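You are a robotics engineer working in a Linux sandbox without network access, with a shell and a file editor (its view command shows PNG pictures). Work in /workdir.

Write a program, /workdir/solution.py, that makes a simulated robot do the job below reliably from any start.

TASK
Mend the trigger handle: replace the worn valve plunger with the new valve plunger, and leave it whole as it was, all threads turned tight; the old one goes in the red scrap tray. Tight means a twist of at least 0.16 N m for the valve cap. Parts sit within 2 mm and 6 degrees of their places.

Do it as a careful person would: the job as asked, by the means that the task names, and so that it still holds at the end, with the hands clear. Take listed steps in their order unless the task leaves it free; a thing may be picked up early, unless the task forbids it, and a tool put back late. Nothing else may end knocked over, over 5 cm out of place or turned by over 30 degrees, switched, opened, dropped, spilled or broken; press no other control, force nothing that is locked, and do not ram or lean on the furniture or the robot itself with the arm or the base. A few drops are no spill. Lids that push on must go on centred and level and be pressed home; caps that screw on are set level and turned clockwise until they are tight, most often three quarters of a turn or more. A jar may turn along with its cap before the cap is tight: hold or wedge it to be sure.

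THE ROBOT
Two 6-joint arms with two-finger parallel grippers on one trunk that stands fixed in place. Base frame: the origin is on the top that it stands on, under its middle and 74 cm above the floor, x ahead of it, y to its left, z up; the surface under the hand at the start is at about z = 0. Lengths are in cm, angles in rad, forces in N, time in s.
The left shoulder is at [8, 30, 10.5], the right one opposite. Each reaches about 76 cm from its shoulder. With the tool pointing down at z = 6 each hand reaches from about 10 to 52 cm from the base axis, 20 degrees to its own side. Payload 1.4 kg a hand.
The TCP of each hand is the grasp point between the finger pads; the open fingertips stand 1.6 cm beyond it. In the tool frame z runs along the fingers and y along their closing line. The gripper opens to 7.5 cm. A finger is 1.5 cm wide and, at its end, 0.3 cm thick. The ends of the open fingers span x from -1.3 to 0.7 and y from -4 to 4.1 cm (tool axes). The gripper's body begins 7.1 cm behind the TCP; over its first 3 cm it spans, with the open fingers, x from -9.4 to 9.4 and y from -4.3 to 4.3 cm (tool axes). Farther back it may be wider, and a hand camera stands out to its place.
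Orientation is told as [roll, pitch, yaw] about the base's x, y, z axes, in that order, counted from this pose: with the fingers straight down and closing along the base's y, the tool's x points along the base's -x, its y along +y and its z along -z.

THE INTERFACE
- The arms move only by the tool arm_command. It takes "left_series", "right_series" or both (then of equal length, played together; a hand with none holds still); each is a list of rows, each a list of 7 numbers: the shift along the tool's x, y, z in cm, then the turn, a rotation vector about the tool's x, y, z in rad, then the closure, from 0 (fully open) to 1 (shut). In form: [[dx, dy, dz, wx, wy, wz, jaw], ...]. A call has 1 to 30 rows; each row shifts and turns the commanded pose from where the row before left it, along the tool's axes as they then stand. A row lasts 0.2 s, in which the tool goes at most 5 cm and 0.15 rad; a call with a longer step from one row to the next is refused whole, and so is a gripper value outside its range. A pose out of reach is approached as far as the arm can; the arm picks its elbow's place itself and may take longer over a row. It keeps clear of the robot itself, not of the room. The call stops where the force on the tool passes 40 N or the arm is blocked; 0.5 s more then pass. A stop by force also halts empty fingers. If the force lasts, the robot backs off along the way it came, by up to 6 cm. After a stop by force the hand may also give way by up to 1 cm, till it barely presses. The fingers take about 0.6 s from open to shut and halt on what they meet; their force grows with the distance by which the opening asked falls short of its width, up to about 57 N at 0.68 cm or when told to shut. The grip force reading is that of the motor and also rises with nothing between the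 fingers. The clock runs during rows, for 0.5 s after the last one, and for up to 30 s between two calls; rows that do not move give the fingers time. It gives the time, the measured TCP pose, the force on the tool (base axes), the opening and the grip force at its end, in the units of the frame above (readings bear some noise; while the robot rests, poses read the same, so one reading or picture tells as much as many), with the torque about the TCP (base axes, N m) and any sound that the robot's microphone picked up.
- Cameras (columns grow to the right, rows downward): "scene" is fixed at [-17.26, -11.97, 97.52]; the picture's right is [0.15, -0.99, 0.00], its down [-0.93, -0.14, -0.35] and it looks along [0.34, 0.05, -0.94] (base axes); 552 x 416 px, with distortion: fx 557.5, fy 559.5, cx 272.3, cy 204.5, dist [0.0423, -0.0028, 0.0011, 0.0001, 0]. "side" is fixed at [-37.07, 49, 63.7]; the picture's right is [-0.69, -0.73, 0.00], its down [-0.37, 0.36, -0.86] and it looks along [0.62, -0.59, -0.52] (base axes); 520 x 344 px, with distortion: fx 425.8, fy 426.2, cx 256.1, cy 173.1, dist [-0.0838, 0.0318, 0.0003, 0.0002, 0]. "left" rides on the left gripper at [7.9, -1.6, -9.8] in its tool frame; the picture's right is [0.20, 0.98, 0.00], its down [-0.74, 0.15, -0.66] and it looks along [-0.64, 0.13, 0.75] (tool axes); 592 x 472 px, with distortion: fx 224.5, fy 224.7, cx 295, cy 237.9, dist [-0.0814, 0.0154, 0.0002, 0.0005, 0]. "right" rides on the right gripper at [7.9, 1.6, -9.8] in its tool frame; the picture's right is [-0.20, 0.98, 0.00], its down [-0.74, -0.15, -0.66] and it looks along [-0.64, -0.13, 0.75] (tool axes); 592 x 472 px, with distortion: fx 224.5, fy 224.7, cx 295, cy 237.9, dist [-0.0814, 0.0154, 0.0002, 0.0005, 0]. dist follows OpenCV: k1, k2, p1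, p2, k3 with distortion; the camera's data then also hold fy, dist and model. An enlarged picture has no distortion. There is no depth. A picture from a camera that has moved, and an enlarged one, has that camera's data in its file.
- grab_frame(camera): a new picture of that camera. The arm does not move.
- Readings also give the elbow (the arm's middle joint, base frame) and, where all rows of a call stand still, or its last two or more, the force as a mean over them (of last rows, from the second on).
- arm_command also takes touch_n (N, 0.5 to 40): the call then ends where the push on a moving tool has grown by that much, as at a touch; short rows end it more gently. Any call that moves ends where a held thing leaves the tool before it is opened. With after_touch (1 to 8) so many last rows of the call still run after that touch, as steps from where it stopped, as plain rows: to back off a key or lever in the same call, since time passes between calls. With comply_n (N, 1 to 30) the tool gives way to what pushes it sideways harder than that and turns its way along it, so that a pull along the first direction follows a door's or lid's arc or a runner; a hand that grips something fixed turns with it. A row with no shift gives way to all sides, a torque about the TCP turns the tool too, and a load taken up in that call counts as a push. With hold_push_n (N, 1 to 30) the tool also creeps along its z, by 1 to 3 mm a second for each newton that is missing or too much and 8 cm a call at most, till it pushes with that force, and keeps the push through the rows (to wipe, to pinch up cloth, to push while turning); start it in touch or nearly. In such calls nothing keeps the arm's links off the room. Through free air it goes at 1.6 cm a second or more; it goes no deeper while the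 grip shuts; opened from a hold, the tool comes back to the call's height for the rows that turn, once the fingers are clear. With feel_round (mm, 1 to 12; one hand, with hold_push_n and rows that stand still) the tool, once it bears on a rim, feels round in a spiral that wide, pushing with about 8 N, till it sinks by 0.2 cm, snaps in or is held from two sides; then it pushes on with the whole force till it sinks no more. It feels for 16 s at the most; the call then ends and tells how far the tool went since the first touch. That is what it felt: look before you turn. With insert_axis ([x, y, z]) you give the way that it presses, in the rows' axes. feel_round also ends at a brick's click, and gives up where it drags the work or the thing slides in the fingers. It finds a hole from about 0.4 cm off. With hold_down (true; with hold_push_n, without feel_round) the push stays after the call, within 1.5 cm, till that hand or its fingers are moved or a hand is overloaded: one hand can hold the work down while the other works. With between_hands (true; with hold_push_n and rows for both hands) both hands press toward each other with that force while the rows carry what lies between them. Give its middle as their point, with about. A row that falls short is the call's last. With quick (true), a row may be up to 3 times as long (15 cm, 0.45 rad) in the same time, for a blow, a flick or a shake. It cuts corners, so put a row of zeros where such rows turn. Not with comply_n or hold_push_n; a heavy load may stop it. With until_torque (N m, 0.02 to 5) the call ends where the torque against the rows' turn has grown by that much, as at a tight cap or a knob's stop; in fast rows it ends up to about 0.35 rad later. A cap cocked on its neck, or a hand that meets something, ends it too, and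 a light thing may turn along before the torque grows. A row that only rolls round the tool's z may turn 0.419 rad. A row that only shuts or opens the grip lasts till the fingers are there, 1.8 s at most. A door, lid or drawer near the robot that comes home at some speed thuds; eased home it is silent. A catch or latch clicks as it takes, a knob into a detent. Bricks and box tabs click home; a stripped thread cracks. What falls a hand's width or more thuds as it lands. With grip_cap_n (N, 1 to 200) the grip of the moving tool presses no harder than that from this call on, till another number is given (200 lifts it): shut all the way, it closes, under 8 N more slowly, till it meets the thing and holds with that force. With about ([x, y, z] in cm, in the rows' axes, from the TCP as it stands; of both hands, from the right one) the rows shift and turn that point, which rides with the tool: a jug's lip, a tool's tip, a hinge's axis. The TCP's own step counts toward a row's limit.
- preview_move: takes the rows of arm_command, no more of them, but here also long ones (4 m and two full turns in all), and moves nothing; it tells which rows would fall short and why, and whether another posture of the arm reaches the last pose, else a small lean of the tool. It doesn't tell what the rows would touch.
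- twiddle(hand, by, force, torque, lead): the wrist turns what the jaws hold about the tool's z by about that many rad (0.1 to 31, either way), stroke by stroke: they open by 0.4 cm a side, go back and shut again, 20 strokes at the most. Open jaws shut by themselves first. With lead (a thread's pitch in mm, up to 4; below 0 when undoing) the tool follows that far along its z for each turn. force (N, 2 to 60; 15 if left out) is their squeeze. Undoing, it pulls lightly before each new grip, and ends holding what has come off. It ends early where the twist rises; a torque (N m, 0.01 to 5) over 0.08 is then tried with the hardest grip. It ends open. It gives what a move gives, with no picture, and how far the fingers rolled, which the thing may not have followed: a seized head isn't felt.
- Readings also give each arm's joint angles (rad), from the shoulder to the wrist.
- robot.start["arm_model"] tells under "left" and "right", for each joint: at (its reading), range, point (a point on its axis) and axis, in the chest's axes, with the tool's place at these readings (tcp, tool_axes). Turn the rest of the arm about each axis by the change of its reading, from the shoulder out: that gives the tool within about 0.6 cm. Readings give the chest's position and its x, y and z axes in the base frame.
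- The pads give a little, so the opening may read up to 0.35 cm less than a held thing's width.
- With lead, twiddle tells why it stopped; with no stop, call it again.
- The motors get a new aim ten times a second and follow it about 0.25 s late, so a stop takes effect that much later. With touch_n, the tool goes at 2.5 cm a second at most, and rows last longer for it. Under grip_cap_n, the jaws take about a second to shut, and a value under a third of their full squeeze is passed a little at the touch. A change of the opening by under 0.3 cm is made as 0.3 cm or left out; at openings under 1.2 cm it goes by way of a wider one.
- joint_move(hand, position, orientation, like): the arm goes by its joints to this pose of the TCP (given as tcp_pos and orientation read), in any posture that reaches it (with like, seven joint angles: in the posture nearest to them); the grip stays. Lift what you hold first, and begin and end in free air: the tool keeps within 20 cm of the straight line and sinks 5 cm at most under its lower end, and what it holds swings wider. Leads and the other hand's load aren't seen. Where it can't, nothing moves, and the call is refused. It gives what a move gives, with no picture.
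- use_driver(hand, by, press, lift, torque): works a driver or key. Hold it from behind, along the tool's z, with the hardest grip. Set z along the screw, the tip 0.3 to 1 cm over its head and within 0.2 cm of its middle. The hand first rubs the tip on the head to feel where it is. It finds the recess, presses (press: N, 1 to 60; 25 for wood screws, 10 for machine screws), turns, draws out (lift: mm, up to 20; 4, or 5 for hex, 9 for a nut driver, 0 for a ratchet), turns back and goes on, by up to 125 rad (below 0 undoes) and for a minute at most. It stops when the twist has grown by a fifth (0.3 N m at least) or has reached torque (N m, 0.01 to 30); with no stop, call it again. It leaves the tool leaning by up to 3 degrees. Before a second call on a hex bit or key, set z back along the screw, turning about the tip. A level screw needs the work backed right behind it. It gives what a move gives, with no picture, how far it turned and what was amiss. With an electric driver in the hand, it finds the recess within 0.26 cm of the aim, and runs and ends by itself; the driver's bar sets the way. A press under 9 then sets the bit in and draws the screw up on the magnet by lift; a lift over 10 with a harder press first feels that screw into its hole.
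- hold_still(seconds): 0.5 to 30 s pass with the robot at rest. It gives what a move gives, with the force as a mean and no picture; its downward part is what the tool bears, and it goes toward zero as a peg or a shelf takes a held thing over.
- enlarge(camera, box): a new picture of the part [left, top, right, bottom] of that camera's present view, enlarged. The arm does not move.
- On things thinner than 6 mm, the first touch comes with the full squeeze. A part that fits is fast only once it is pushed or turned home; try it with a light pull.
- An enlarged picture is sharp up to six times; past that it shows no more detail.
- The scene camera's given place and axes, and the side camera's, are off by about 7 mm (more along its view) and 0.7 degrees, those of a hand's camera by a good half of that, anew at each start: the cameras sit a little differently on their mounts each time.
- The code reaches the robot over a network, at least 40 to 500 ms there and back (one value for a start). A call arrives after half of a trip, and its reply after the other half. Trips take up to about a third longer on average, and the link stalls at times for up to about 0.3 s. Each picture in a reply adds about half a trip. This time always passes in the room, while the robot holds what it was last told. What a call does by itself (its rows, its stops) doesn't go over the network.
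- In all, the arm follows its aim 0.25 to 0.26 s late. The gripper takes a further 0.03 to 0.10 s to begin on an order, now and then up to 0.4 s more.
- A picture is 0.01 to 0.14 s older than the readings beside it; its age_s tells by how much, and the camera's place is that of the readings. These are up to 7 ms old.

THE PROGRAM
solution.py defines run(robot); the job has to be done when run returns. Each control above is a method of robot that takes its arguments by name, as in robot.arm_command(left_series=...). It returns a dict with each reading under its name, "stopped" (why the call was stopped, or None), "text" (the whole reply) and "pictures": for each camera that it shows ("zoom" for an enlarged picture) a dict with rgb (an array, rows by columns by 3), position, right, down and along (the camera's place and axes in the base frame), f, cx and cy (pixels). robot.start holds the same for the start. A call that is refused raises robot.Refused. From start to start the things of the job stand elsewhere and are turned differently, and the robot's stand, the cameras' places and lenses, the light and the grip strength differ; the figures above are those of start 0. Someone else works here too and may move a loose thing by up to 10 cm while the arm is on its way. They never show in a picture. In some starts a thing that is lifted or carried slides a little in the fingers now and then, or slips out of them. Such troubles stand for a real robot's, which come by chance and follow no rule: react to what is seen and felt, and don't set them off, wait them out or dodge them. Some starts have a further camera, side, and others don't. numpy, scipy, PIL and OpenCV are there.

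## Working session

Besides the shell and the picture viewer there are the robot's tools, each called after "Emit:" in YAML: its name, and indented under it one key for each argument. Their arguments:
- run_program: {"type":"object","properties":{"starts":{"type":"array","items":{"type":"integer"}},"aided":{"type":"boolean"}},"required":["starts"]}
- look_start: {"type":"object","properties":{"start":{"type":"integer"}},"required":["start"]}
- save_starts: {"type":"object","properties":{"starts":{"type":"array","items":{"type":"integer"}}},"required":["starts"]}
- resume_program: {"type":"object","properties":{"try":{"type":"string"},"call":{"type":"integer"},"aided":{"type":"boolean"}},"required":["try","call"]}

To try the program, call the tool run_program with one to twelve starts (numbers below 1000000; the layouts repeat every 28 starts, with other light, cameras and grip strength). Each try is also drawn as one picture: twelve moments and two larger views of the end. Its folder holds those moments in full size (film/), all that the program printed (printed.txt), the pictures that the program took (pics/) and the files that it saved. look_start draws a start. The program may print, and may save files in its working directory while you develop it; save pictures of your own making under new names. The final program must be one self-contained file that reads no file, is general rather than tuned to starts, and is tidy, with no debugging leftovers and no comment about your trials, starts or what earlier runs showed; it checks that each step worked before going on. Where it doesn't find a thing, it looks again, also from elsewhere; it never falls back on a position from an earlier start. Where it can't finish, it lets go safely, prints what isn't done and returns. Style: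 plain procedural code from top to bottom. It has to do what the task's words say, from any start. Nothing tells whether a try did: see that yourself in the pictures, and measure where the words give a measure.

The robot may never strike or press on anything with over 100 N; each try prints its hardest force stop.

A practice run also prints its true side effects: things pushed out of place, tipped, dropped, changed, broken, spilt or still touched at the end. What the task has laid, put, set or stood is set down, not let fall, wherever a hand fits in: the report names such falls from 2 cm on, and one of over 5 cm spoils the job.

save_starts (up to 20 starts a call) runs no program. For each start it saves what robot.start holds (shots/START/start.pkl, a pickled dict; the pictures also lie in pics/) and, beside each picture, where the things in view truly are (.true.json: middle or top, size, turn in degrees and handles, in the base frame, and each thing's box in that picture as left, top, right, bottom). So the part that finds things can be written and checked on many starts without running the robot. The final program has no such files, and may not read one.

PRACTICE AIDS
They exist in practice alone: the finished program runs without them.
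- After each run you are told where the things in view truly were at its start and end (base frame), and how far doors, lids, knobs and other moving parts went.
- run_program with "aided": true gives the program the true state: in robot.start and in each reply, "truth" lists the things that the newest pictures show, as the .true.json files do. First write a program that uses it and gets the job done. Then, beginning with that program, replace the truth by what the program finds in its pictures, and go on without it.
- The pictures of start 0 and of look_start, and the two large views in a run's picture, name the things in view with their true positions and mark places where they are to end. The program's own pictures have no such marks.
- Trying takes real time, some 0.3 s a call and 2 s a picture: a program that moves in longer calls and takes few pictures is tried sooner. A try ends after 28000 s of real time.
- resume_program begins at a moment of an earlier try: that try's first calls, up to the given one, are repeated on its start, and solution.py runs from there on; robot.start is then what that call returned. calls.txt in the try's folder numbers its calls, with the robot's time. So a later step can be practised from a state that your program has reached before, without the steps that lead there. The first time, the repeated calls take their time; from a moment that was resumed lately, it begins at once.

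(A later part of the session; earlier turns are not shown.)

```bash
cd /workdir; cat src/d_edges.py src/e_calib.py src/f_find.py
```

```text
# ---------------------------------------------------------------- fitting a thing's edges to a picture

SIZES = {"cap": (1.5, 3.2), "spring": (0.7, 2.6), "new plunger": (0.75, 4.5), "worn plunger": (0.75, 4.5)}
CLAMPS = -13.86, 6.23       # where the handle's two clamps stand along its x

# Mixes of red, green and blue that are higher inside an edge than outside it.
PALE, DIM, BRIGHT, RUSTY, GOLDEN, BLUISH, UNGREEN = range(7)
MIXES = np.array([[1, -0.6, 1], [-0.6, -0.6, -0.6], [0.6, 0.6, 0.6], [1.2, -1, -0.4], [0.8, 0.3, -1.1],
                  [-0.5, -0.7, 1.2], [1.4, -1.9, 0.5]], np.float32)


def line_edge(start, end, outward, count, mix):
    """Edge points as rows of place, direction, outward side and colour mix."""
    start, end = np.array(start, float), np.array(end, float)
    places = start + (np.arange(count)[:, None] + 0.5) / count * (end - start)
    return np.c_[places, np.tile([*(end - start) / np.linalg.norm(end - start), *outward, mix], (count, 1))]


def arc_edge(centre, radius, count, mix, middle=0.0, half=np.pi, outward=None):
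    angle = middle + half * (2 * (np.arange(count) + 0.5) / count - 1)
    spokes = np.c_[np.cos(angle), np.sin(angle), 0 * angle]
    sides = spokes if outward is None else np.tile(outward, (count, 1))
    return np.c_[np.array(centre) + radius * spokes, np.cross(UP, spokes), sides, np.full(count, mix)]


def finger_edges(eye):
    """The outlines of the two open fingers in the tool frame, as the hand's camera has them."""
    far = [0.8, 3.79, 1.6], [1, 4.16, -1.68], [1.08, 5.03, -4], [-1.02, 3.75, 1.03], [-4.65, 3.75, -3.93]
    near = [0.78, 3.88, 1.6], [0.95, 4.36, -1.63], [1.09, 5.23, -4], [-1.16, 3.75, 1.03], [-3.75, 3.75, -3.93]
    edges = []
    for corners, side in ((far, -np.sign(eye[1])), (near, np.sign(eye[1]))):
        tip, knuckle, root, heel, back = np.array(corners) * [1, side, 1]
        edges += [line_edge(tip + 0.08 * (knuckle - tip), knuckle, [0, side, 0], 14, DIM),
                  line_edge(knuckle, root, [0, side, 0], 24, DIM), line_edge(heel, back, [0, -side, 0], 30, DIM)]
    return np.vstack(edges)


def handle_edges(eye, capped=True):
    """The edges of the clamped handle that an eye at this place in its frame can see."""
    edges = []
    for side, end in ((-1, -17.84), (1, 12.16)):
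        edges.append(line_edge([-16.8, 3 * side, 0.72], [11.2, 3 * side, 0.72], [0, side, 0], 60, PALE))
        edges.append(line_edge([end, -2, 0.72], [end, 2, 0.72], [side, 0, 0], 14, PALE))
        for x in CLAMPS:
            z = 5.41 if side * (eye[0] - x) > 0.8 else 5.81
            edges.append(line_edge([x + 0.8 * side, -2.2, z], [x + 0.8 * side, 2.2, z], [side, 0, 0], 18, DIM))
            z = 5.41 if side * eye[1] > 2.4 else 5.81
            edges.append(line_edge([x - 0.6, 2.41 * side, z], [x + 0.6, 2.41 * side, z], [0, side, 0], 7, DIM))
            if abs(eye[0] - x) < eye[2]:
                edges.append(arc_edge([x, 1.71 * side, 6], 0.4, 14, BRIGHT))
        angle = np.arctan2(eye[2] - 4.6, eye[1]) + side * np.arccos(1.36 / np.hypot(eye[1], eye[2] - 4.6))
        outward = np.array([0, np.cos(angle), np.sin(angle)])
        edges.append(line_edge([-11, 0, 4.6] + 1.36 * outward, [-2.2, 0, 4.6] + 1.36 * outward, outward, 24, RUSTY))
    if capped:
        edges.append(arc_edge([0, 0, 9.13], 1.45, 30, GOLDEN, np.arctan2(-eye[1], -eye[0]), np.pi / 2))
    edges = np.vstack(edges)
    rays = eye - edges[:, :3]
    rays /= np.linalg.norm(rays, axis=1)[:, None]
    x, y, z = np.moveaxis(edges[:, None, :3] + rays[:, None] * np.arange(0.3, 16, 0.3)[:, None], 2, 0)
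    level, mix, off_axis = edges[:, 2:3], edges[:, 9:], np.hypot(y, z - 4.5)
    hidden = (x > -12.2) & (x < -1.5) & (off_axis < 1.6) & (mix != RUSTY)
    hidden |= (level < 1) & (x > -17) & (x < 12.8) & (off_axis < np.where((x > -14.3) & (x < 4.9), 1.15, 0.8))
    hidden |= (level < 1) & (x > -10) & (x < 0) & (np.abs(y) < 1) & (z > 1) & (z < 4)
    hidden |= (np.abs(x) < 1.9) & (np.abs(y) < 1.9) & (z > 1) & (z < 6.1)
    hidden |= (np.hypot(x, y) < 1.7) & (z > 5) & (z < 9.4) & (mix != GOLDEN)
    clamp = (np.abs(x[..., None] - CLAMPS).min(-1) < 0.95) & (np.abs(y) < 2.55) & (z < 6.1)
    hidden |= clamp & (mix != DIM) & (mix != BRIGHT) | clamp & (level < 1)
    return edges[~hidden.any(1)]


def part_edges(name, eye):
    """The edges of a round part, upright over its origin, that an eye at this place in its frame can see."""
    toward = np.arctan2(eye[1], eye[0])
    if name.endswith("plunger"):
        ring, metal = (BLUISH, GOLDEN) if name == "new plunger" else (BRIGHT, RUSTY)
        edges = [arc_edge(2.14 * UP, 0.74, 36, metal, toward, 2.1), arc_edge(4.4 * UP, 0.46, 30, metal)]
        for low, high, radius in ((0.39, 0.77, 0.745), (1.38, 1.76, 0.745), (3.63, 4.14, 0.46)):
            edges += [arc_edge(low * UP, radius, 20, ring, toward, 1.25, -UP),
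                      arc_edge(high * UP, radius, 14, ring, toward, 0.8, UP)]
        return np.vstack(edges)
    (radius, height), mix = SIZES[name], GOLDEN if name == "cap" else UNGREEN
    half = np.arccos(min(radius / np.hypot(*eye[:2]), 0.95))
    edges = [arc_edge(0.12 * UP, 0.98 * radius, 40, mix, toward, half - 0.1),
             arc_edge((height - 0.06) * UP, 0.975 * radius, 50, mix, toward + np.pi, 1.6)]
    for side in (toward - half, toward + half):
        outward = turn([0, 0, side])[:, 0]
        edges.append(line_edge(radius * outward + 0.2 * UP, radius * outward + (height - 0.3) * UP, outward, 12, mix))
    return np.vstack(edges)


def behind_fingers(view, points):
    """Which points, given in the camera's frame, the fingers of its own hand hide."""
    camera, gap = view.grip
    x, y, z = np.moveaxis(carry(camera, points[:, None] * np.arange(0.6, 1, 0.008)[:, None]), 2, 0)
    rise, beside = 1.7 - z, np.abs(y) - gap / 2
    return ((rise > 0) & (beside > 0) & (beside < 0.4 + 0.2 * rise) & (x < 1) & (x > -0.8 - 0.7 * rise)).any(1)


def edge_pixels(view, pose, edges):
    """Pixels of edge points of a thing at a pose, their outward normals, and whether they can be seen."""
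    into = inverse(view.pose) @ pose
    local = carry(into, edges[:, :3])
    pixels = to_pixels(view, local)
    along, outward = (to_pixels(view, carry(into, edges[:, :3] + 0.02 * edges[:, i:i + 3])) - pixels for i in (3, 6))
    normals = along[:, ::-1] * [-1, 1] / (np.linalg.norm(along, axis=1)[:, None] + 1e-9)
    row, column, seen = pixel_index(view, pixels)
    if view.robot is not None:
        seen &= local[:, 2] < view.robot[row, column]
    if view.grip is not None:
        seen &= ~behind_fingers(view, local)
    return pixels, normals * np.sign((normals * outward).sum(1))[:, None], seen


def sample_mix(image, pixels, edges):
    """Each edge point's colour mix at its pixels (point, sample, xy)."""
    pixels = pixels.astype(np.float32)
    colours = cv2.remap(image, pixels[..., 0], pixels[..., 1], cv2.INTER_LINEAR, borderMode=cv2.BORDER_REPLICATE)
    return (colours * MIXES[edges[:, 9].astype(int), None]).sum(2)


def smoothed(view, blur):
    """The picture blurred, and brought to a common brightness by the bench's green."""
    green = colour_maps(view)[..., GREEN] > 0.5
    gain = np.clip(120 / np.median(view.rgb[..., 1][green]), 0.7, 1.6) if green.mean() > 0.05 else 1
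    return cv2.GaussianBlur(view.rgb.astype(np.float32) * np.float32(gain), (0, 0), blur)


def find_edges(image, pixels, normals, edges, width, grain):
    """How far along its normal each edge point's strongest nearby edge lies, and whether it has one."""
    offsets = np.arange(-width - 1.5, width + 1.6, 0.5) * grain
    across = pixels[:, None] + normals[:, None] * offsets[:, None]
    aside = grain * normals[:, None, ::-1] * [-1, 1]
    profile = sum(sample_mix(image, across + i * aside, edges) for i in (-1, 0, 1)) / 3
    drop, offsets = profile[:, :-4] - profile[:, 4:], offsets[2:-2]
    peaks = (drop[:, 1:-1] >= drop[:, :-2]) & (drop[:, 1:-1] >= drop[:, 2:]) & (drop[:, 1:-1] > 12)
    peak = 1 + (peaks * drop[:, 1:-1] * np.exp(-0.5 * (offsets[1:-1] / grain / width) ** 2)).argmax(1)
    before, top, after = (drop[np.arange(len(peak)), peak + i] for i in (-1, 0, 1))
    fraction = 0.25 * grain * (after - before) / np.maximum(2 * top - before - after, 1e-3)
    return offsets[peak] + np.clip(fraction, -grain, grain), peaks.any(1)


def fit_edges(view, image, model, pose, prior, spread, widths, grain=1.0):
    """Move a thing from a pose till its edges lie on the picture's, held toward a prior pose by the six spreads.

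    The result has the pose, its covariance, and how many of the visible edge points fit.
    """
    for width in widths:
        edges = model(carry(inverse(pose), view.pose[:3, 3]))
        pixels, normals, seen = edge_pixels(view, pose, edges)
        misses, found = find_edges(image, pixels, normals, edges, width, grain)
        targets, found = pixels + normals * misses[:, None], found & seen
        kinds, bleed = np.eye(len(MIXES))[edges[found, 9].astype(int)], np.zeros(len(MIXES))

        def residuals(trial):
            off = ((project(view, carry(trial, edges[found, :3])) - targets[found]) * normals[found]).sum(1)
            return np.r_[off / grain / 0.5 + kinds @ bleed, step_of(inverse(prior) @ trial) / spread]

        # Blur lets one colour bleed into the other, which shifts all edges of a mix alike.
        for _ in range(5):
            now = residuals(pose)
            slopes = np.array([residuals(pose @ nudge(step)) - now for step in 1e-3 * np.eye(6)]).T / 1e-3
            slopes = np.c_[slopes, np.vstack([kinds, np.zeros((6, len(MIXES)))])]
            trust = np.r_[1 / (1 + (now[:-6] / max(0.7, width / 2.5)) ** 2), np.ones(6)]
            weight = slopes.T @ (slopes * trust[:, None]) + np.diag(np.r_[np.zeros(6), np.full(len(MIXES), 4)])
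            step = -np.linalg.solve(weight, slopes.T @ (trust * now) + np.r_[np.zeros(6), 4 * bleed])
            pose, bleed = pose @ nudge(step), bleed + step[6:]
    fitting = int((np.abs(residuals(pose)[:-6]) < 1.3).sum())
    return SimpleNamespace(pose=pose, doubt=np.linalg.inv(weight)[:6, :6], fitting=fitting,
                           share=fitting / max(seen.sum(), 10))


def scatter_edges(view, model, guess, spread, blurs):
    """Poses near a guess whose edges lie on the picture's, found by scattering ever more finely; the best first."""
    edges = model(carry(inverse(guess), view.pose[:3, 3]))
    _, normals, seen = edge_pixels(view, guess, edges)
    keep = np.flatnonzero(seen)[::1 + seen.sum() // 160]
    if len(keep) < 10:
        return [guess]
    edges, normals, middle = edges[keep], normals[keep, None], edges[keep, :3].mean(0)
    random, steps, into = np.random.default_rng(0), np.zeros((40, 6)), inverse(view.pose) @ guess
    for level, blur in enumerate(blurs):
        steps = np.vstack([steps, np.repeat(steps, 50, 0) + random.normal(size=(2000, 6)) * spread * 0.5 ** level])
        turns = Rotation.from_rotvec(steps[:, 3:]).as_matrix()
        points = ((edges[:, :3] - middle) @ turns.transpose(0, 2, 1)).transpose(1, 0, 2) + middle + steps[:, :3]
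        pixels, image = to_pixels(view, carry(into, points)), smoothed(view, 0.7 * blur)
        drops = sample_mix(image, pixels - blur * normals, edges) - sample_mix(image, pixels + blur * normals, edges)
        scores = np.tanh(drops / 60).sum(0) - 0.5 * np.square(steps / (1.5 * spread)).sum(1)
        steps = steps[np.argsort(-scores)[:40]]
    return [guess @ frame(middle) @ nudge(step) @ frame(-middle) for step in steps[[0, 3, 10, 25, 39]]]


def fit_handle(view, guess, capped=True, rough=False):
    """The handle's pose in a hand's view, or None."""
    def model(eye):
        return handle_edges(eye, capped)

    image, spread = smoothed(view, 0.6), np.array([3, 3, 3, 0.15, 0.15, 0.3])
    fits = [] if rough else [fit_edges(view, image, model, guess, guess, spread, (4, 3, 2, 1.5))]
    if rough or fits[0].share < 0.75:
        scatter = np.array([0.8, 0.8, 1, 0.05, 0.05, 0.05]) * (1 if rough else 0.4)
        for trial in scatter_edges(view, model, guess, scatter, (7, 5, 3.5, 2.5, 2) if rough else (4, 3, 2)):
            fits.append(fit_edges(view, image, model, trial, guess, spread, (4, 3, 2, 1.5)))
    best = max(fits, key=lambda fit: fit.fitting)
    return best if best.share > 0.62 and best.fitting > 80 else None



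def fit_part(view, name, guess, spread, lowest=0.0):
    """A part's pose in an enlarged view, near a guess, or None. Edges below the lowest height are left out."""
    def model(eye):
        edges = part_edges(name, eye)
        return edges[edges[:, 2] > lowest]

    image, spread = smoothed(view, 1.2), np.array([*spread, 0.01])
    best = max((fit_edges(view, image, model, trial, guess, spread, (5, 3, 2), 2.5 if name == "spring" else 1.5)
                for trial in [guess, *scatter_edges(view, model, guess, spread, (12, 8, 5, 3))]),
               key=lambda fit: fit.fitting)
    return best if best.share > 0.5 and best.fitting > 30 else None

# ---------------------------------------------------------------- learning where the hand truly is

def fit_fingers(pictures, camera):
    """The tool's pose in its camera's frame. In the mean of several pictures only the fingers stay sharp."""
    view = make_view(pictures[0])
    view.rgb = np.mean([picture["rgb"] for picture in pictures], 0).astype(np.uint8)
    view.pose, guess, image = np.eye(4), inverse(camera), smoothed(view, 0.6)
    spread = np.array([0.35, 0.35, 0.4, 0.005, 0.005, 0.005])
    best = max((fit_edges(view, image, finger_edges, trial, guess, spread, (4, 3, 2, 1.5))
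                for trial in scatter_edges(view, finger_edges, guess, spread, (5, 3, 2))), key=lambda fit: fit.fitting)
    if best.share < 0.7:
        best.pose, best.doubt = guess, np.diag(spread ** 2)
    return best


def solve_calibration(arm, sightings, fingers, expected):
    """The arm's true chain, its camera's place and the handle's place that explain the sightings best.

    Each joint has an offset, and the whole arm stands shifted and tilted, such that ahead of it the tool is
    about where it is read.
    """
    spread = np.r_[0.005, 0.02, 0.02, 0.06, 0.02, 0.05, 2, 2, 1, [0.02] * 3, 1.5, 1.5, 0.07]
    angles, foot = np.array([sighting.angles for sighting in sightings]), frame(arm.read.points[0])
    ahead = np.array([0, 0, 1.8, 1.35, 1.57, 0])
    mounting = np.linalg.cholesky(2 * fingers.doubt + np.diag(np.square([0.01] * 3 + [0.001] * 3)))

    def unpack(x):
        stand, read = foot @ nudge(x[6:12]) @ inverse(foot), arm.read
        chain = make_chain(read.zero - x[:6], carry(stand, read.points), read.axes @ stand[:3, :3].T, stand @ read.tool)
        return chain, inverse(fingers.pose @ nudge(mounting @ x[15:])), flat(*expected + x[12:15])

    def misses(x):
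        chain, camera, handle = unpack(x)
        seen = [sighting.whiten @ step_of(inverse(tool @ camera @ sighting.handle) @ handle)
                for tool, sighting in zip(tool_pose(chain, angles), sightings)]
        shift = (tool_pose(chain, ahead) - tool_pose(arm.read, ahead))[:3, 3]
        return np.r_[np.ravel(seen), shift / 0.6, x[:15] / spread, x[15:]]

    result = least_squares(misses, np.zeros(21), loss="soft_l1", f_scale=1.5, x_scale=np.r_[spread, np.ones(6)],
                           max_nfev=40)
    return *unpack(result.x), np.linalg.norm(result.fun[:6 * len(sightings)].reshape(-1, 6), axis=1)


def make_sighting(arm, view, fit):
    """What a fit of the handle tells the calibration, weighted by its own doubt and the arm's unevenness."""
    lever = np.eye(6)
    lever[:3, 3:] = np.cross(np.eye(3), 9 * UP)
    doubt = 4 * fit.doubt + lever @ np.diag(np.square([0.05] * 3 + [0.003] * 3)) @ lever.T
    return SimpleNamespace(angles=arm.angles + PLAY * arm.heading, handle=inverse(view.pose) @ fit.pose,
                           whiten=np.linalg.inv(np.linalg.cholesky(doubt)), view=view)


def look(job, camera=None, box=None):
    """A new view; that of the working hand has its camera where the calibration puts it."""
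    arm = job.arm
    camera = camera or arm.hand
    if box is None:
        view = make_view(job.robot.grab_frame(camera=camera)["pictures"][camera])
    else:
        view = make_view(job.robot.enlarge(camera=camera, box=box)["pictures"]["zoom"])
    if camera == arm.hand:
        view.pose = tool_now(arm) @ arm.camera
    view.robot = robot_depth(view, [arm, job.other])
    return view


def hand_view(job, tool=None):
    """The working hand's camera as it stands, or with the tool at a pose; its picture is not a new one."""
    arm = job.arm
    view = make_view(job.robot.start["pictures"][arm.hand])
    view.pose = (tool_now(arm) if tool is None else tool) @ arm.camera
    return view


def look_closely(job, point, width):
    """An enlarged view from the working hand that is so many cm wide at the point; None if that is out of sight."""
    view = hand_view(job)
    size, middle = np.array(view.rgb.shape[1::-1]), project(view, point)
    if not pixel_index(view, middle)[2]:
        return None
    depth = carry(inverse(view.pose), point)[2]
    half = size / 2 * np.clip(width * view.lens[0, 0] / depth / size[0], 0.17, 0.9)
    middle = np.clip(middle, half, size - half)
    return look(job, box=np.rint(np.r_[middle - half, middle + half]).astype(int).tolist())


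def viewpoint(job, roll, lean, height, back):
    """A free posture from which the hand's camera has the valve in sight, or None."""
    arm, valve = job.arm, job.places["handle"][:3, 3]
    outward = turn([0, 0, bearing(arm, valve)])[:, 0]
    for shift in (0, 2.5, -2.5, 5, -5):
        point = valve + height * UP + shift * outward - back * turn([0, 0, roll]) @ outward
        posture = leaned(arm, aimed(arm, point, roll, lean))
        if posture is not None and crowding(job, posture, 4.5)[0][0] < 0.5:
            return posture
    return None


def calibrate(job):
    """Look at the handle from all round, to learn how the true arm and camera differ from their readings."""
    arm, sightings = job.arm, []
    expected = step_of(job.places["handle"])[[0, 1, 5]]
    for view_from in ((0, 0.15, 16, 0), (0.8, 0.4, 20, 0), (1.3, 0.1, 14, 7), (1.5, 0, 13, 0), (0.6, 0, 12.5, 0),
                      (-0.8, 0.4, 20, 0), (-1.3, 0.1, 14, 7), (-1.5, 0, 13, 0), (-0.6, 0, 12.5, 0)):
        roll, lean, height, back = view_from
        posture = viewpoint(job, roll, lean, height if sightings else max(height, 16), back)
        if posture is None:
            continue
        travel(job, posture)
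        view = look(job)
        guess = job.places["handle"]
        if len(sightings) < 2:
            place, score = locate([view], HANDLE_PROBES, 0.6, guess[:2, 3], 8)
            guess = flat(*place) if score > 0.4 else guess
        fit = fit_handle(view, guess, rough=len(sightings) < 4)
        if fit:
            close = look_closely(job, carry(fit.pose, 7.6 * UP), 7)
            sightings.append(make_sighting(arm, view, fit))
            arm.offsets, arm.mount, job.places["handle"], misses = solve_calibration(arm, sightings, expected)
    if len(sightings) < 4:
        raise Unfinished("the hand's camera did not make out the handle")
    return sightings



# ---------------------------------------------------------------- finding the small parts

CELL = 0.25
BENCH_X, BENCH_Y = np.arange(-10, 76, CELL), np.arange(-76, 76, CELL)
BENCH = lattice(BENCH_X, BENCH_Y, [0]).reshape(len(BENCH_X), len(BENCH_Y), 3)


def laid_flat(view, height):
    """For each cell of the bench at a height: its row and column in the view, and whether that shows it well."""
    local = carry(inverse(view.pose), BENCH + height * UP)
    row, column, seen = pixel_index(view, to_pixels(view, local))
    steep = np.linalg.norm(local, axis=-1) < 2.4 * (view.pose[2, 3] - height)
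    return row, column, seen & steep & (local[..., 2] < view.robot[row, column])


def disc(radius):
    return cv2.getStructuringElement(cv2.MORPH_ELLIPSE, (2 * int(radius / CELL) + 1,) * 2)


def specks(job, view, name):
    """Small things in a view that stand out from the green bench: how like the part each is, and its place."""
    radius, height = SIZES[name]
    row, column, seen = laid_flat(view, height / 2)
    colours = smoothed(view, 0.6)[row, column]
    green = (colour_maps(view)[row, column, GREEN] > 0.3) & seen
    tint = np.clip(colours @ MIXES[UNGREEN] / 2 + 128, 0, 255).astype(np.uint8)
    around = cv2.medianBlur(tint, int(4 * (radius + 0.5) / CELL) | 1)
    excess = (tint.astype(np.float32) - around) * seen
    _, labels, sizes, _ = cv2.connectedComponentsWithStats(
        cv2.morphologyEx((excess > 14).astype(np.uint8), cv2.MORPH_CLOSE, disc(0.6)))
    known = [box for other, (_, boxes) in obstacles(job).items() if other != name for box in boxes]
    shares = sizes[:, cv2.CC_STAT_AREA] * CELL ** 2 / (2 * radius * height)
    found = []
    for label in np.flatnonzero((shares > 0.12) & (shares < 2.5) & (sizes[:, 2:4].max(1) * CELL < 2.5 * height)):
        speck = labels == label
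        place = BENCH[speck].mean(0)
        if box_distance(known, place + UP) < 0.5:
            continue
        rim = cv2.dilate(speck.astype(np.uint8), disc(2.5)) > cv2.dilate(speck.astype(np.uint8), disc(1))
        gold = np.percentile(colours[speck] @ [1, 0, -1], 85)
        hue = ramp(-gold, -25, -10) if name == "spring" else ramp(gold, -5, 60 if name == "cap" else 30)
        likeness = ramp(green[rim & seen].mean(), 0.5, 0.95) * ramp(excess[speck].max(), 14, 35) * hue
        if likeness > 0.1:
            found.append((likeness * ramp(shares[label], 0, 0.5), place))
    return found
```

```bash
cd /workdir; cat dev/src_ctx3/f_find.py dev/harness.py dev/ld.py dev/x1.py dev/lay.py; python dev/lay.py; ls runs
```

```text
def survey(job):
    """Find the handle, the leaflet and the tray, and take the arm that is nearer to the valve."""
    views = {name: make_view(picture) for name, picture in job.robot.start["pictures"].items()}
    for view in views.values():
        view.robot = robot_depth(view, [job.arm, job.other])
    fixed = [views[name] for name in job.cameras]
    for name, marks, pitch, among, least in (("leaflet", LEAFLET_PROBES, 3, list(views.values()), 0.45),
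                                             ("handle", HANDLE_PROBES, 1, fixed, 0.45),
                                             ("tray", TRAY_PROBES, 2, fixed, 0.5)):
        place, score = locate(among, marks, pitch)
        if score > least:
            job.places[name] = flat(*place)
    if "handle" not in job.places:
        raise Unfinished("the trigger handle was not found")
    if job.places["handle"][1, 3] > 0:
        job.arm, job.other = job.other, job.arm
    job.views = fixed


def make_job(robot):
    start = robot.start
    return SimpleNamespace(robot=robot, arm=make_arm(start, "right"), other=make_arm(start, "left"), places={},
                           valve_top=9.3, cameras=[name for name in ("scene", "side") if name in start["pictures"]])


# ================= development harness =================
import pickle,time,traceback
np.set_printoptions(precision=2,suppress=True,linewidth=220)
LOG=[];DEV=SimpleNamespace(truth={},clock=0,job=None,tag='',calls=0)
class Spy:
    def __init__(s,robot): s._r=robot;s.start=robot.start;s.Refused=robot.Refused;s.see(robot.start)
    def see(s,r):
        DEV.clock=r.get('clock',DEV.clock);DEV.reply=r
        if 'truth' in r and r.get('pictures'):
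            DEV.now={t['name']:t for t in r['truth'] if 'centre' in t};DEV.truth.update(DEV.now)
        if r is not s.start:
            ex=[l for l in r['text'].split('\n') if l and not l.startswith(('left','right','chest','clock','truth'))]
            if ex and not r.get('pictures'): print('   !!',DEV.clock,ex)
    def __getattr__(s,k):
        def f(**a):
            r=getattr(s._r,k)(**a);DEV.calls+=1;s.see(r);return r
        return f
def P(*a): print(f'[{DEV.clock:.0f}s c{DEV.calls}]',*a)
_look=look
def look(job,camera=None,box=None):
    v=_look(job,camera,box);a=job.arm
    LOG.append(dict(tag=DEV.tag,cam=camera or a.hand,box=box,jpg=cv2.imencode('.png',v.rgb)[1],pose=v.pose.copy(),lens=v.lens,dist=v.dist,angles=a.angles.copy(),heading=a.heading.copy(),slack=slack_of(a),tcp=a.tcp.copy(),offsets=a.offsets.copy(),mount=a.mount.copy(),gap=a.gap,held=a.held,hold=a.hold,truth=getattr(DEV,'now',{}),clock=DEV.clock,call=DEV.calls,places=dict(job.places)))
    return v
def state(job,tag=''):
    a=job.arm;t=tool_now(a)
    P(tag,'tcp',t[:3,3],'tilt',np.degrees(t[:2,2]).round(1),'slack',(slack_of(a)*1e3).round().astype(int),'F',a.force,'T',a.torque,'gap',a.gap)
def save(): pickle.dump(LOG,open('log.pkl','wb'))
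import glob,pickle,sys,time,os
sys.path.insert(0,'/workdir/dev');from lay import truth as TR
for _f in sorted(glob.glob('/workdir/src/*.py')): exec(compile(open(_f).read(),_f,'exec'))
np.set_printoptions(precision=2,suppress=True,linewidth=200)
def start_of(s): return pickle.load(open(f'/workdir/shots/{s}/start.pkl','rb'))
def sheet(ims,cols,out='/workdir/dev/m.png'):
    w=max(i.shape[1] for i in ims);h=max(i.shape[0] for i in ims);T=[np.pad(i,((0,h-i.shape[0]),(0,w-i.shape[1]),(0,0))) for i in ims]
    while len(T)%cols: T.append(0*T[0])
    cv2.imwrite(out,np.vstack([np.hstack(T[i:i+cols]) for i in range(0,len(T),cols)]))
def drawfit(view,model,pose,S=1):
    im=cv2.resize(view.rgb[:,:,::-1],None,fx=S,fy=S,interpolation=cv2.INTER_CUBIC).copy()
    e=model(carry(inverse(pose),view.pose[:3,3]));u,n,seen=edge_pixels(view,pose,e)
    for p,s in zip(u,seen):
        if abs(p).max()<2000: cv2.circle(im,tuple(np.round((p+.5)*S-.5).astype(int).tolist()),1,(255,0,255) if s else (0,255,255),-1)
    return im
def log_of(run):
    L=pickle.load(open(f'/workdir/runs/{run}/log.pkl','rb'))
    for e in L:
        e['view']=SimpleNamespace(rgb=cv2.imdecode(e['jpg'],1),pose=e['pose'].copy(),lens=e['lens'],dist=e['dist'],maps=None,robot=None,grip=None)
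    return L
def refine(items,model_of,g,steps,spread_g=None,rounds=5,widths=(2,1.5),extra=None):
    """items: namespaces view,image,pose,prior,spread,grain,arg ; model_of(g,arg)->model(eye). BA over dict g (keys in steps)."""
    keys=list(steps);g0=dict(g)
    for it in range(rounds):
        H=np.diag([1/steps[k]**2 for k in keys]);b=-H@np.array([g[k]-g0[k] for k in keys]);n=0;tot=0;rs=[]
        for d in items:
            m=model_of(g,d.arg);f=fit_edges(d.view,d.image,m,d.pose,d.prior,d.spread,widths,d.grain);d.pose=f.pose;d.fit=f
            if f.share<getattr(d,'least',.5): continue
            eye=carry(inverse(d.pose),d.view.pose[:3,3]);E=m(eye);u,nr,seen=edge_pixels(d.view,d.pose,E)
            ms,fo=find_edges(d.image,u,nr,E,widths[-1],d.grain);ok=fo&seen;t=u+nr*ms[:,None]
            def res(E,pose): return np.r_[((project(d.view,carry(pose,E[ok,:3]))-t[ok])*nr[ok]).sum(1)/d.grain/.5,step_of(inverse(d.prior)@pose)/d.spread]
            r=res(E,d.pose);Jg=[]
            for k in keys:
                E2=model_of({**g,k:g[k]+1e-4},d.arg)(eye)
                Jg.append((res(E2,d.pose)-r)/1e-4 if len(E2)==len(E) else 0*r)
            Jg=np.array(Jg).T;Jp=np.array([(res(E,d.pose@nudge(s))-r)/1e-4 for s in 1e-4*np.eye(6)]).T
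            K=np.eye(len(MIXES))[E[ok,9].astype(int)];nb=len(MIXES)
            Jp=np.vstack([np.c_[Jp,np.vstack([K,np.zeros((6,nb))])],np.c_[np.zeros((nb,6)),2*np.eye(nb)]]);Jg=np.vstack([Jg,np.zeros((nb,len(keys)))]);r=np.r_[r,np.zeros(nb)]
            w=np.r_[1/np.sqrt(1+(r[:ok.sum()]/1.0)**2),np.ones(6+nb)];Jg*=w[:,None];Jp*=w[:,None];r=r*w
            Q=lambda X:X-Jp@np.linalg.lstsq(Jp,X,rcond=None)[0]
            H+=Jg.T@Q(Jg);b-=Jg.T@Q(r);n+=1;tot+=f.share
        dx=np.linalg.solve(H,b)
        for k,v in zip(keys,dx): g[k]+=v
        print(it,n,round(tot/max(n,1),3),'maxstep',np.abs(dx).max().round(3),flush=True)
    print({k:round(float(v),3) for k,v in g.items()});print('sd',dict(zip(keys,np.sqrt(np.diag(np.linalg.inv(H))).round(3).tolist())))
    return g
def recal(run,s,verbose=False):
    """calibrate again from a log, as the program would; returns arm, other, handle, log"""
    L=log_of(run);h=L[0]['cam'];st=start_of(s);a=make_arm(st,h);o=make_arm(st,'left' if h=='right' else 'right');cam0=a.camera;H=L[0]['places']['handle'];exp=step_of(H)[[0,1,5]];S=[];pics=[st['pictures'][h]]
    for e in L:
        if e['tag']!='cal' or e['box']: continue
        v=e['view'];a.angles=e['angles'];a.heading=e['heading'];pics.append({**pics[0],'rgb':v.rgb});F=fit_fingers(pics,cam0)
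        if not S: a.camera=inverse(F.pose)
        v.pose=tool_now(a)@a.camera;v.robot=robot_depth(v,[a,o]);guess=H
        if len(S)<2:
            place,score=locate([v],HANDLE_PROBES,.6,guess[:2,3],8);guess=flat(*place) if score>.4 else guess
        f=fit_handle(v,guess,rough=len(S)<4)
        if f:
            if verbose: print('   ',round(f.share,2),round(F.share,2),step_of(inverse(guess@frame(9*UP))@f.pose@frame(9*UP))*[1,1,1,57,57,57])
            S.append(make_sighting(a,v,f));a.true,a.camera,H,ms=solve_calibration(a,S,F,exp)
    print(run,len(S),np.degrees(a.read.zero-a.true.zero).round(1),step_of(a.true.tool@inverse(a.read.tool)).round(3),step_of(H)[[0,1,5]],TR(s)['valve cap']['centre'],ms.round(1))
    for e in L:
        a.angles=e['angles'];a.heading=e['heading'];a.gap=e['gap'];e['view'].pose=tool_now(a)@a.camera;e['view'].robot=robot_depth(e['view'],[a,o]);e['tool']=tool_now(a)
    return a,o,H,L
def run(robot):
    job=make_job(Spy(robot))
    try:
        survey(job);arm=job.arm
        P({k:step_of(v)[[0,1,5]] for k,v in job.places.items()})
        DEV.tag='cal';S=calibrate(job)
        o=solve_calibration(arm,S,step_of(job.places['handle'])[[0,1,5]])
        P('n',len(S),'off',np.degrees(arm.offsets),'mount',step_of(inverse(arm.camera)@arm.mount@arm.camera)*[1,1,1,57,57,57],'H',step_of(job.places['handle'])[[0,1,5]],o[3])
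        T=DEV.truth;c=T['valve cap'];W=job.places['handle']@inverse(flat(*c['centre'][:2],np.radians(c['yaw'])))
        for k,n in(('leaflet','leaflet'),('tray','red scrap tray')): job.places[k]=W@flat(*T[n]['centre'][:2],np.radians(T[n]['yaw']))
        p=carry(W,[*T['new valve plunger']['centre'][:2],0]);job.places['new plunger']=frame(p);DEV.tag='stand'
        set_jaw(job,4)
        for roll,z in((-1.4,9),(-.7,12),(0,7.5),(.7,10),(1.4,8)):
            q=leaned(arm,aimed(arm,p+z*UP,roll))
            if q is None or crowding(job,q)[1][0]<1: P('skip',roll);continue
            travel(job,q);state(job,'arrive');e=settle(job,tool_pose(arm,q));P('settled',round(e,2),'band',(arm.band*1e3).round().tolist())
            look(job);look_closely(job,p+2.2*UP,7)
    except Exception: traceback.print_exc(file=__import__('sys').stdout)
    save()
import json,glob,numpy as np,pickle
def truth(s):
    T={}
    for f in glob.glob(f'/workdir/shots/{s}/pics/*.true.json'):
        d=json.load(open(f))
        for t in (d if isinstance(d,list) else d.get('things',d)):
            if 'centre' in t: T[t['name']]=t
    return T
if __name__=='__main__':
    print(open(glob.glob('/workdir/shots/0/pics/*scene.true.json')[0]).read()[:1500])
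    for s in range(28):
        T=truth(s);st=pickle.load(open(f'/workdir/shots/{s}/start.pkl','rb'))
        print(s,' | '.join(f"{k.split()[-1][:5]} {T[k]['centre'][0]:.1f},{T[k]['centre'][1]:.1f} y{T[k].get('yaw')}" if k in T else '-' for k in ('valve cap','new valve plunger','red scrap tray','leaflet','spares board')),np.round(st['left_tcp_pos']),np.round(st['right_tcp_pos']))
{"time_s": 0.0, "things": [{"name": "new valve plunger", "centre": [22.5, -24.8, 2.3], "size": [1.5, 1.5, 4.5], "yaw": 138.0, "tilt": 0, "foot_top_z": [0.0, 4.5], "box": [367, 195, 378, 209]}, {"name": "valve cap", "centre": [14.5, -20.0, 7.6], "size": [3.0, 3.0, 3.2], "yaw": -90.0, "tilt": 0, "foot_top_z": [6.0, 9.2], "box": [336, 218, 356, 240]}, {"name": "red scrap tray", "top": [17.3, 8.9, 0.4], "size": [13.4, 9.4], "yaw": -115.0}, {"name": "leaflet", "centre": [40.9, -11.7, 13.3], "size": [42.0, 19.3, 26.5], "yaw": -81.0, "tilt": 0, "foot_top_z": [0.0, 26.5], "box": [194, -5, 436, 154]}, {"name": "spares board", "centre": [12.0, -43.5, 0.8], "size": [7.2, 6.0, 1.5], "yaw": -90.0, "tilt": 0, "foot_top_z": [0.0, 1.5], "box": [449, 253, 494, 293]}, {"name": "red scrap tray", "centre": [17.3, 8.9, 1.5], "size": [14.0, 10.0, 3.0], "yaw": -115.0, "tilt": 0, "foot_top_z": [0.0, 3.0], "box": [144, 162, 235, 245]}]}
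0 cap 14.5,-20.0 y-90.0 | plung 22.5,-24.8 y138.0 | tray 17.3,8.9 y-115.0 | leafl 40.9,-11.7 y-81.0 | board 12.0,-43.5 y-90.0 [40. 29. 12.] [ 31. -29.  13.]
1 cap 14.5,-20.0 y-90.0 | plung 12.5,-49.5 y132.0 | tray 22.0,1.4 y-54.0 | leafl 47.9,-20.7 y-90.0 | board 12.0,-44.7 y-68.0 [40. 29. 12.] [ 39. -22.  13.]
2 cap 14.5,20.0 y-90.0 | plung 15.2,3.3 y-116.0 | tray 16.5,47.9 y-104.0 | leafl 36.4,27.1 y-85.0 | board 12.0,-3.5 y-90.0 [24. 46. 11.] [ 40. -29.  12.]
3 cap 14.5,20.0 y-90.0 | plung 21.2,13.1 y76.0 | tray 13.1,49.6 y-93.0 | leafl 39.3,29.5 y-97.0 | board 12.0,-3.5 y-90.0 [29. 37. 13.] [ 40. -29.  12.]
4 cap 14.5,-20.0 y-90.0 | plung 22.1,-27.9 y24.0 | tray 16.4,9.9 y-121.0 | leafl 41.2,-26.1 y-75.0 | board 12.0,-43.5 y-90.0 [40. 29. 12.] [ 31. -30.  13.]
5 cap 14.5,20.0 y-90.0 | plung 6.5,3.6 y17.0 | tray 9.2,50.2 y-125.0 | leafl 39.4,33.0 y-75.0 | board 12.0,-3.5 y-90.0 [30. 24. 13.] [ 40. -29.  12.]
6 cap 14.5,10.0 y-90.0 | plung 15.1,-6.6 y76.0 | tray 19.7,36.3 y-85.0 | leafl 39.0,4.3 y-83.0 | board 12.0,-13.5 y-90.0 [40. 30. 11.] [ 40. -29.  12.]
7 cap 39.2,-24.4 y135.0 | plung 16.8,0.3 y95.0 | tray 58.3,-47.6 y108.0 | leafl 25.2,-53.6 y140.0 | board 24.4,-6.0 y135.0 [40. 29. 10.] [ 40. -29.  13.]
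8 cap 14.5,20.0 y-90.0 | plung 25.8,12.8 y-11.0 | tray 12.7,47.8 y-60.0 | leafl 41.6,22.4 y-92.0 | board 12.0,-3.5 y-90.0 [31. 29. 14.] [ 40. -29.  12.]
9 cap 14.5,-20.0 y-90.0 | plung 6.0,-12.6 y30.0 | tray 22.6,8.2 y-120.0 | leafl 35.3,-28.4 y-71.0 | board 12.0,-43.5 y-90.0 [40. 29. 12.] [ 24. -46.  12.]
10 cap 14.5,-20.0 y-90.0 | plung 9.9,-55.8 y176.0 | tray 20.5,12.1 y-97.0 | leafl 47.8,-26.3 y-89.0 | board 12.0,-43.5 y-90.0 [40. 29. 12.] [ 31. -29.  12.]
11 cap 14.5,20.0 y-90.0 | plung 21.5,17.9 y180.0 | tray 10.8,52.5 y-92.0 | leafl 40.4,21.4 y-81.0 | board 12.0,-3.5 y-90.0 [30. 24. 13.] [ 40. -29.  12.]
12 cap 39.2,-24.4 y135.0 | plung 8.0,-12.4 y45.0 | tray 67.5,-37.4 y108.0 | leafl 30.1,-47.6 y122.0 | board 24.4,-6.0 y135.0 [40. 29. 11.] [ 31. -29.  18.]
13 cap 39.2,-24.4 y135.0 | plung 45.1,-22.8 y-139.0 | tray 60.5,-31.2 y98.0 | leafl 24.3,-55.1 y140.0 | board 24.4,-6.0 y135.0 [40. 29. 11.] [ 40. -29.  12.]
14 cap 14.5,20.0 y-90.0 | plung 19.2,15.5 y128.0 | tray 10.6,48.9 y-61.0 | leafl 46.1,21.7 y-73.0 | board 12.0,-3.5 y-90.0 [31. 29. 13.] [ 40. -29.  12.]
15 cap 14.5,20.0 y-90.0 | plung 19.4,-4.0 y-94.0 | tray 6.4,49.6 y-97.0 | leafl 42.3,24.3 y-93.0 | board 12.0,-3.5 y-90.0 [31. 29. 13.] [ 40. -29.  12.]
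16 cap 39.2,-24.4 y135.0 | plung 11.8,-18.4 y-46.0 | tray 60.5,-32.8 y129.0 | leafl 30.6,-49.6 y128.0 | board 24.4,-6.0 y135.0 [40. 29. 11.] [ 40. -29.  12.]
17 cap 14.5,20.0 y-90.0 | plung 11.7,3.7 y92.0 | tray 17.4,53.0 y-112.0 | leafl 46.7,23.6 y-71.0 | board 12.0,-3.5 y-90.0 [31. 29. 13.] [ 40. -29.  12.]
18 cap 39.2,24.4 y45.0 | plung 52.1,31.3 y-6.0 | tray 38.4,4.0 y59.0 | leafl 27.3,52.6 y30.0 | board 57.6,39.2 y45.0 [40. 29. 11.] [ 40. -29.  12.]
19 cap 14.5,-20.0 y-90.0 | plung 20.9,-18.3 y101.0 | tray 12.1,11.7 y-96.0 | leafl 40.5,-27.3 y-71.0 | board 12.0,-43.5 y-90.0 [40. 29. 13.] [ 31. -30.  14.]
20 cap 14.5,20.0 y-90.0 | plung 22.2,-1.0 y24.0 | tray 16.7,48.6 y-62.0 | leafl 40.2,21.2 y-103.0 | board 12.0,-3.5 y-90.0 [31. 29. 13.] [ 40. -29.  12.]
21 cap 14.5,-20.0 y-90.0 | plung 22.9,-57.6 y10.0 | tray 14.6,6.8 y-92.0 | leafl 45.6,-26.6 y-94.0 | board 12.0,-43.5 y-90.0 [40. 29. 12.] [ 31. -29.  12.]
22 cap 14.5,20.0 y-90.0 | plung 22.1,18.3 y93.0 | tray 10.9,48.0 y-99.0 | leafl 40.4,25.1 y-90.0 | board 12.0,-3.5 y-90.0 [31. 29. 14.] [ 40. -29.  12.]
23 cap 14.5,20.0 y-90.0 | plung 21.0,1.4 y-43.0 | tray 7.1,52.2 y-128.0 | leafl 46.0,8.2 y-82.0 | board 12.0,-3.5 y-90.0 [31. 29. 12.] [ 40. -29.  12.]
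24 cap 14.5,-20.0 y-90.0 | plung 21.6,-38.9 y171.0 | tray 12.6,12.6 y-124.0 | leafl 37.3,-30.6 y-82.0 | board 12.0,-43.5 y-90.0 [40. 29. 12.] [ 24. -46.  12.]
25 cap 14.5,20.0 y-90.0 | plung 20.9,22.3 y41.0 | tray 12.7,49.5 y-115.0 | leafl 41.3,24.0 y-103.0 | board 12.0,-3.5 y-90.0 [31. 29. 14.] [ 40. -29.  12.]
26 cap 14.5,20.0 y-90.0 | plung 10.3,-15.0 y-49.0 | tray 21.9,51.1 y-111.0 | leafl 36.4,8.6 y-92.0 | board 12.0,-3.5 y-90.0 [29. 37. 11.] [ 40. -29.  12.]
27 cap 14.5,20.0 y-90.0 | plung 22.1,19.6 y115.0 | tray 10.7,51.4 y-83.0 | leafl 46.4,17.5 y-84.0 | board 12.0,-3.5 y-90.0 [31. 29. 13.] [ 40. -29.  12.]
003_start6
004_start0
005_start0
005_start13
005_start22
006_start13
007_start13
008_start13
009_start13
010_start13
011_start13
012_start0
012_start12
012_start18
012_start22
012_start26
012_start5
```

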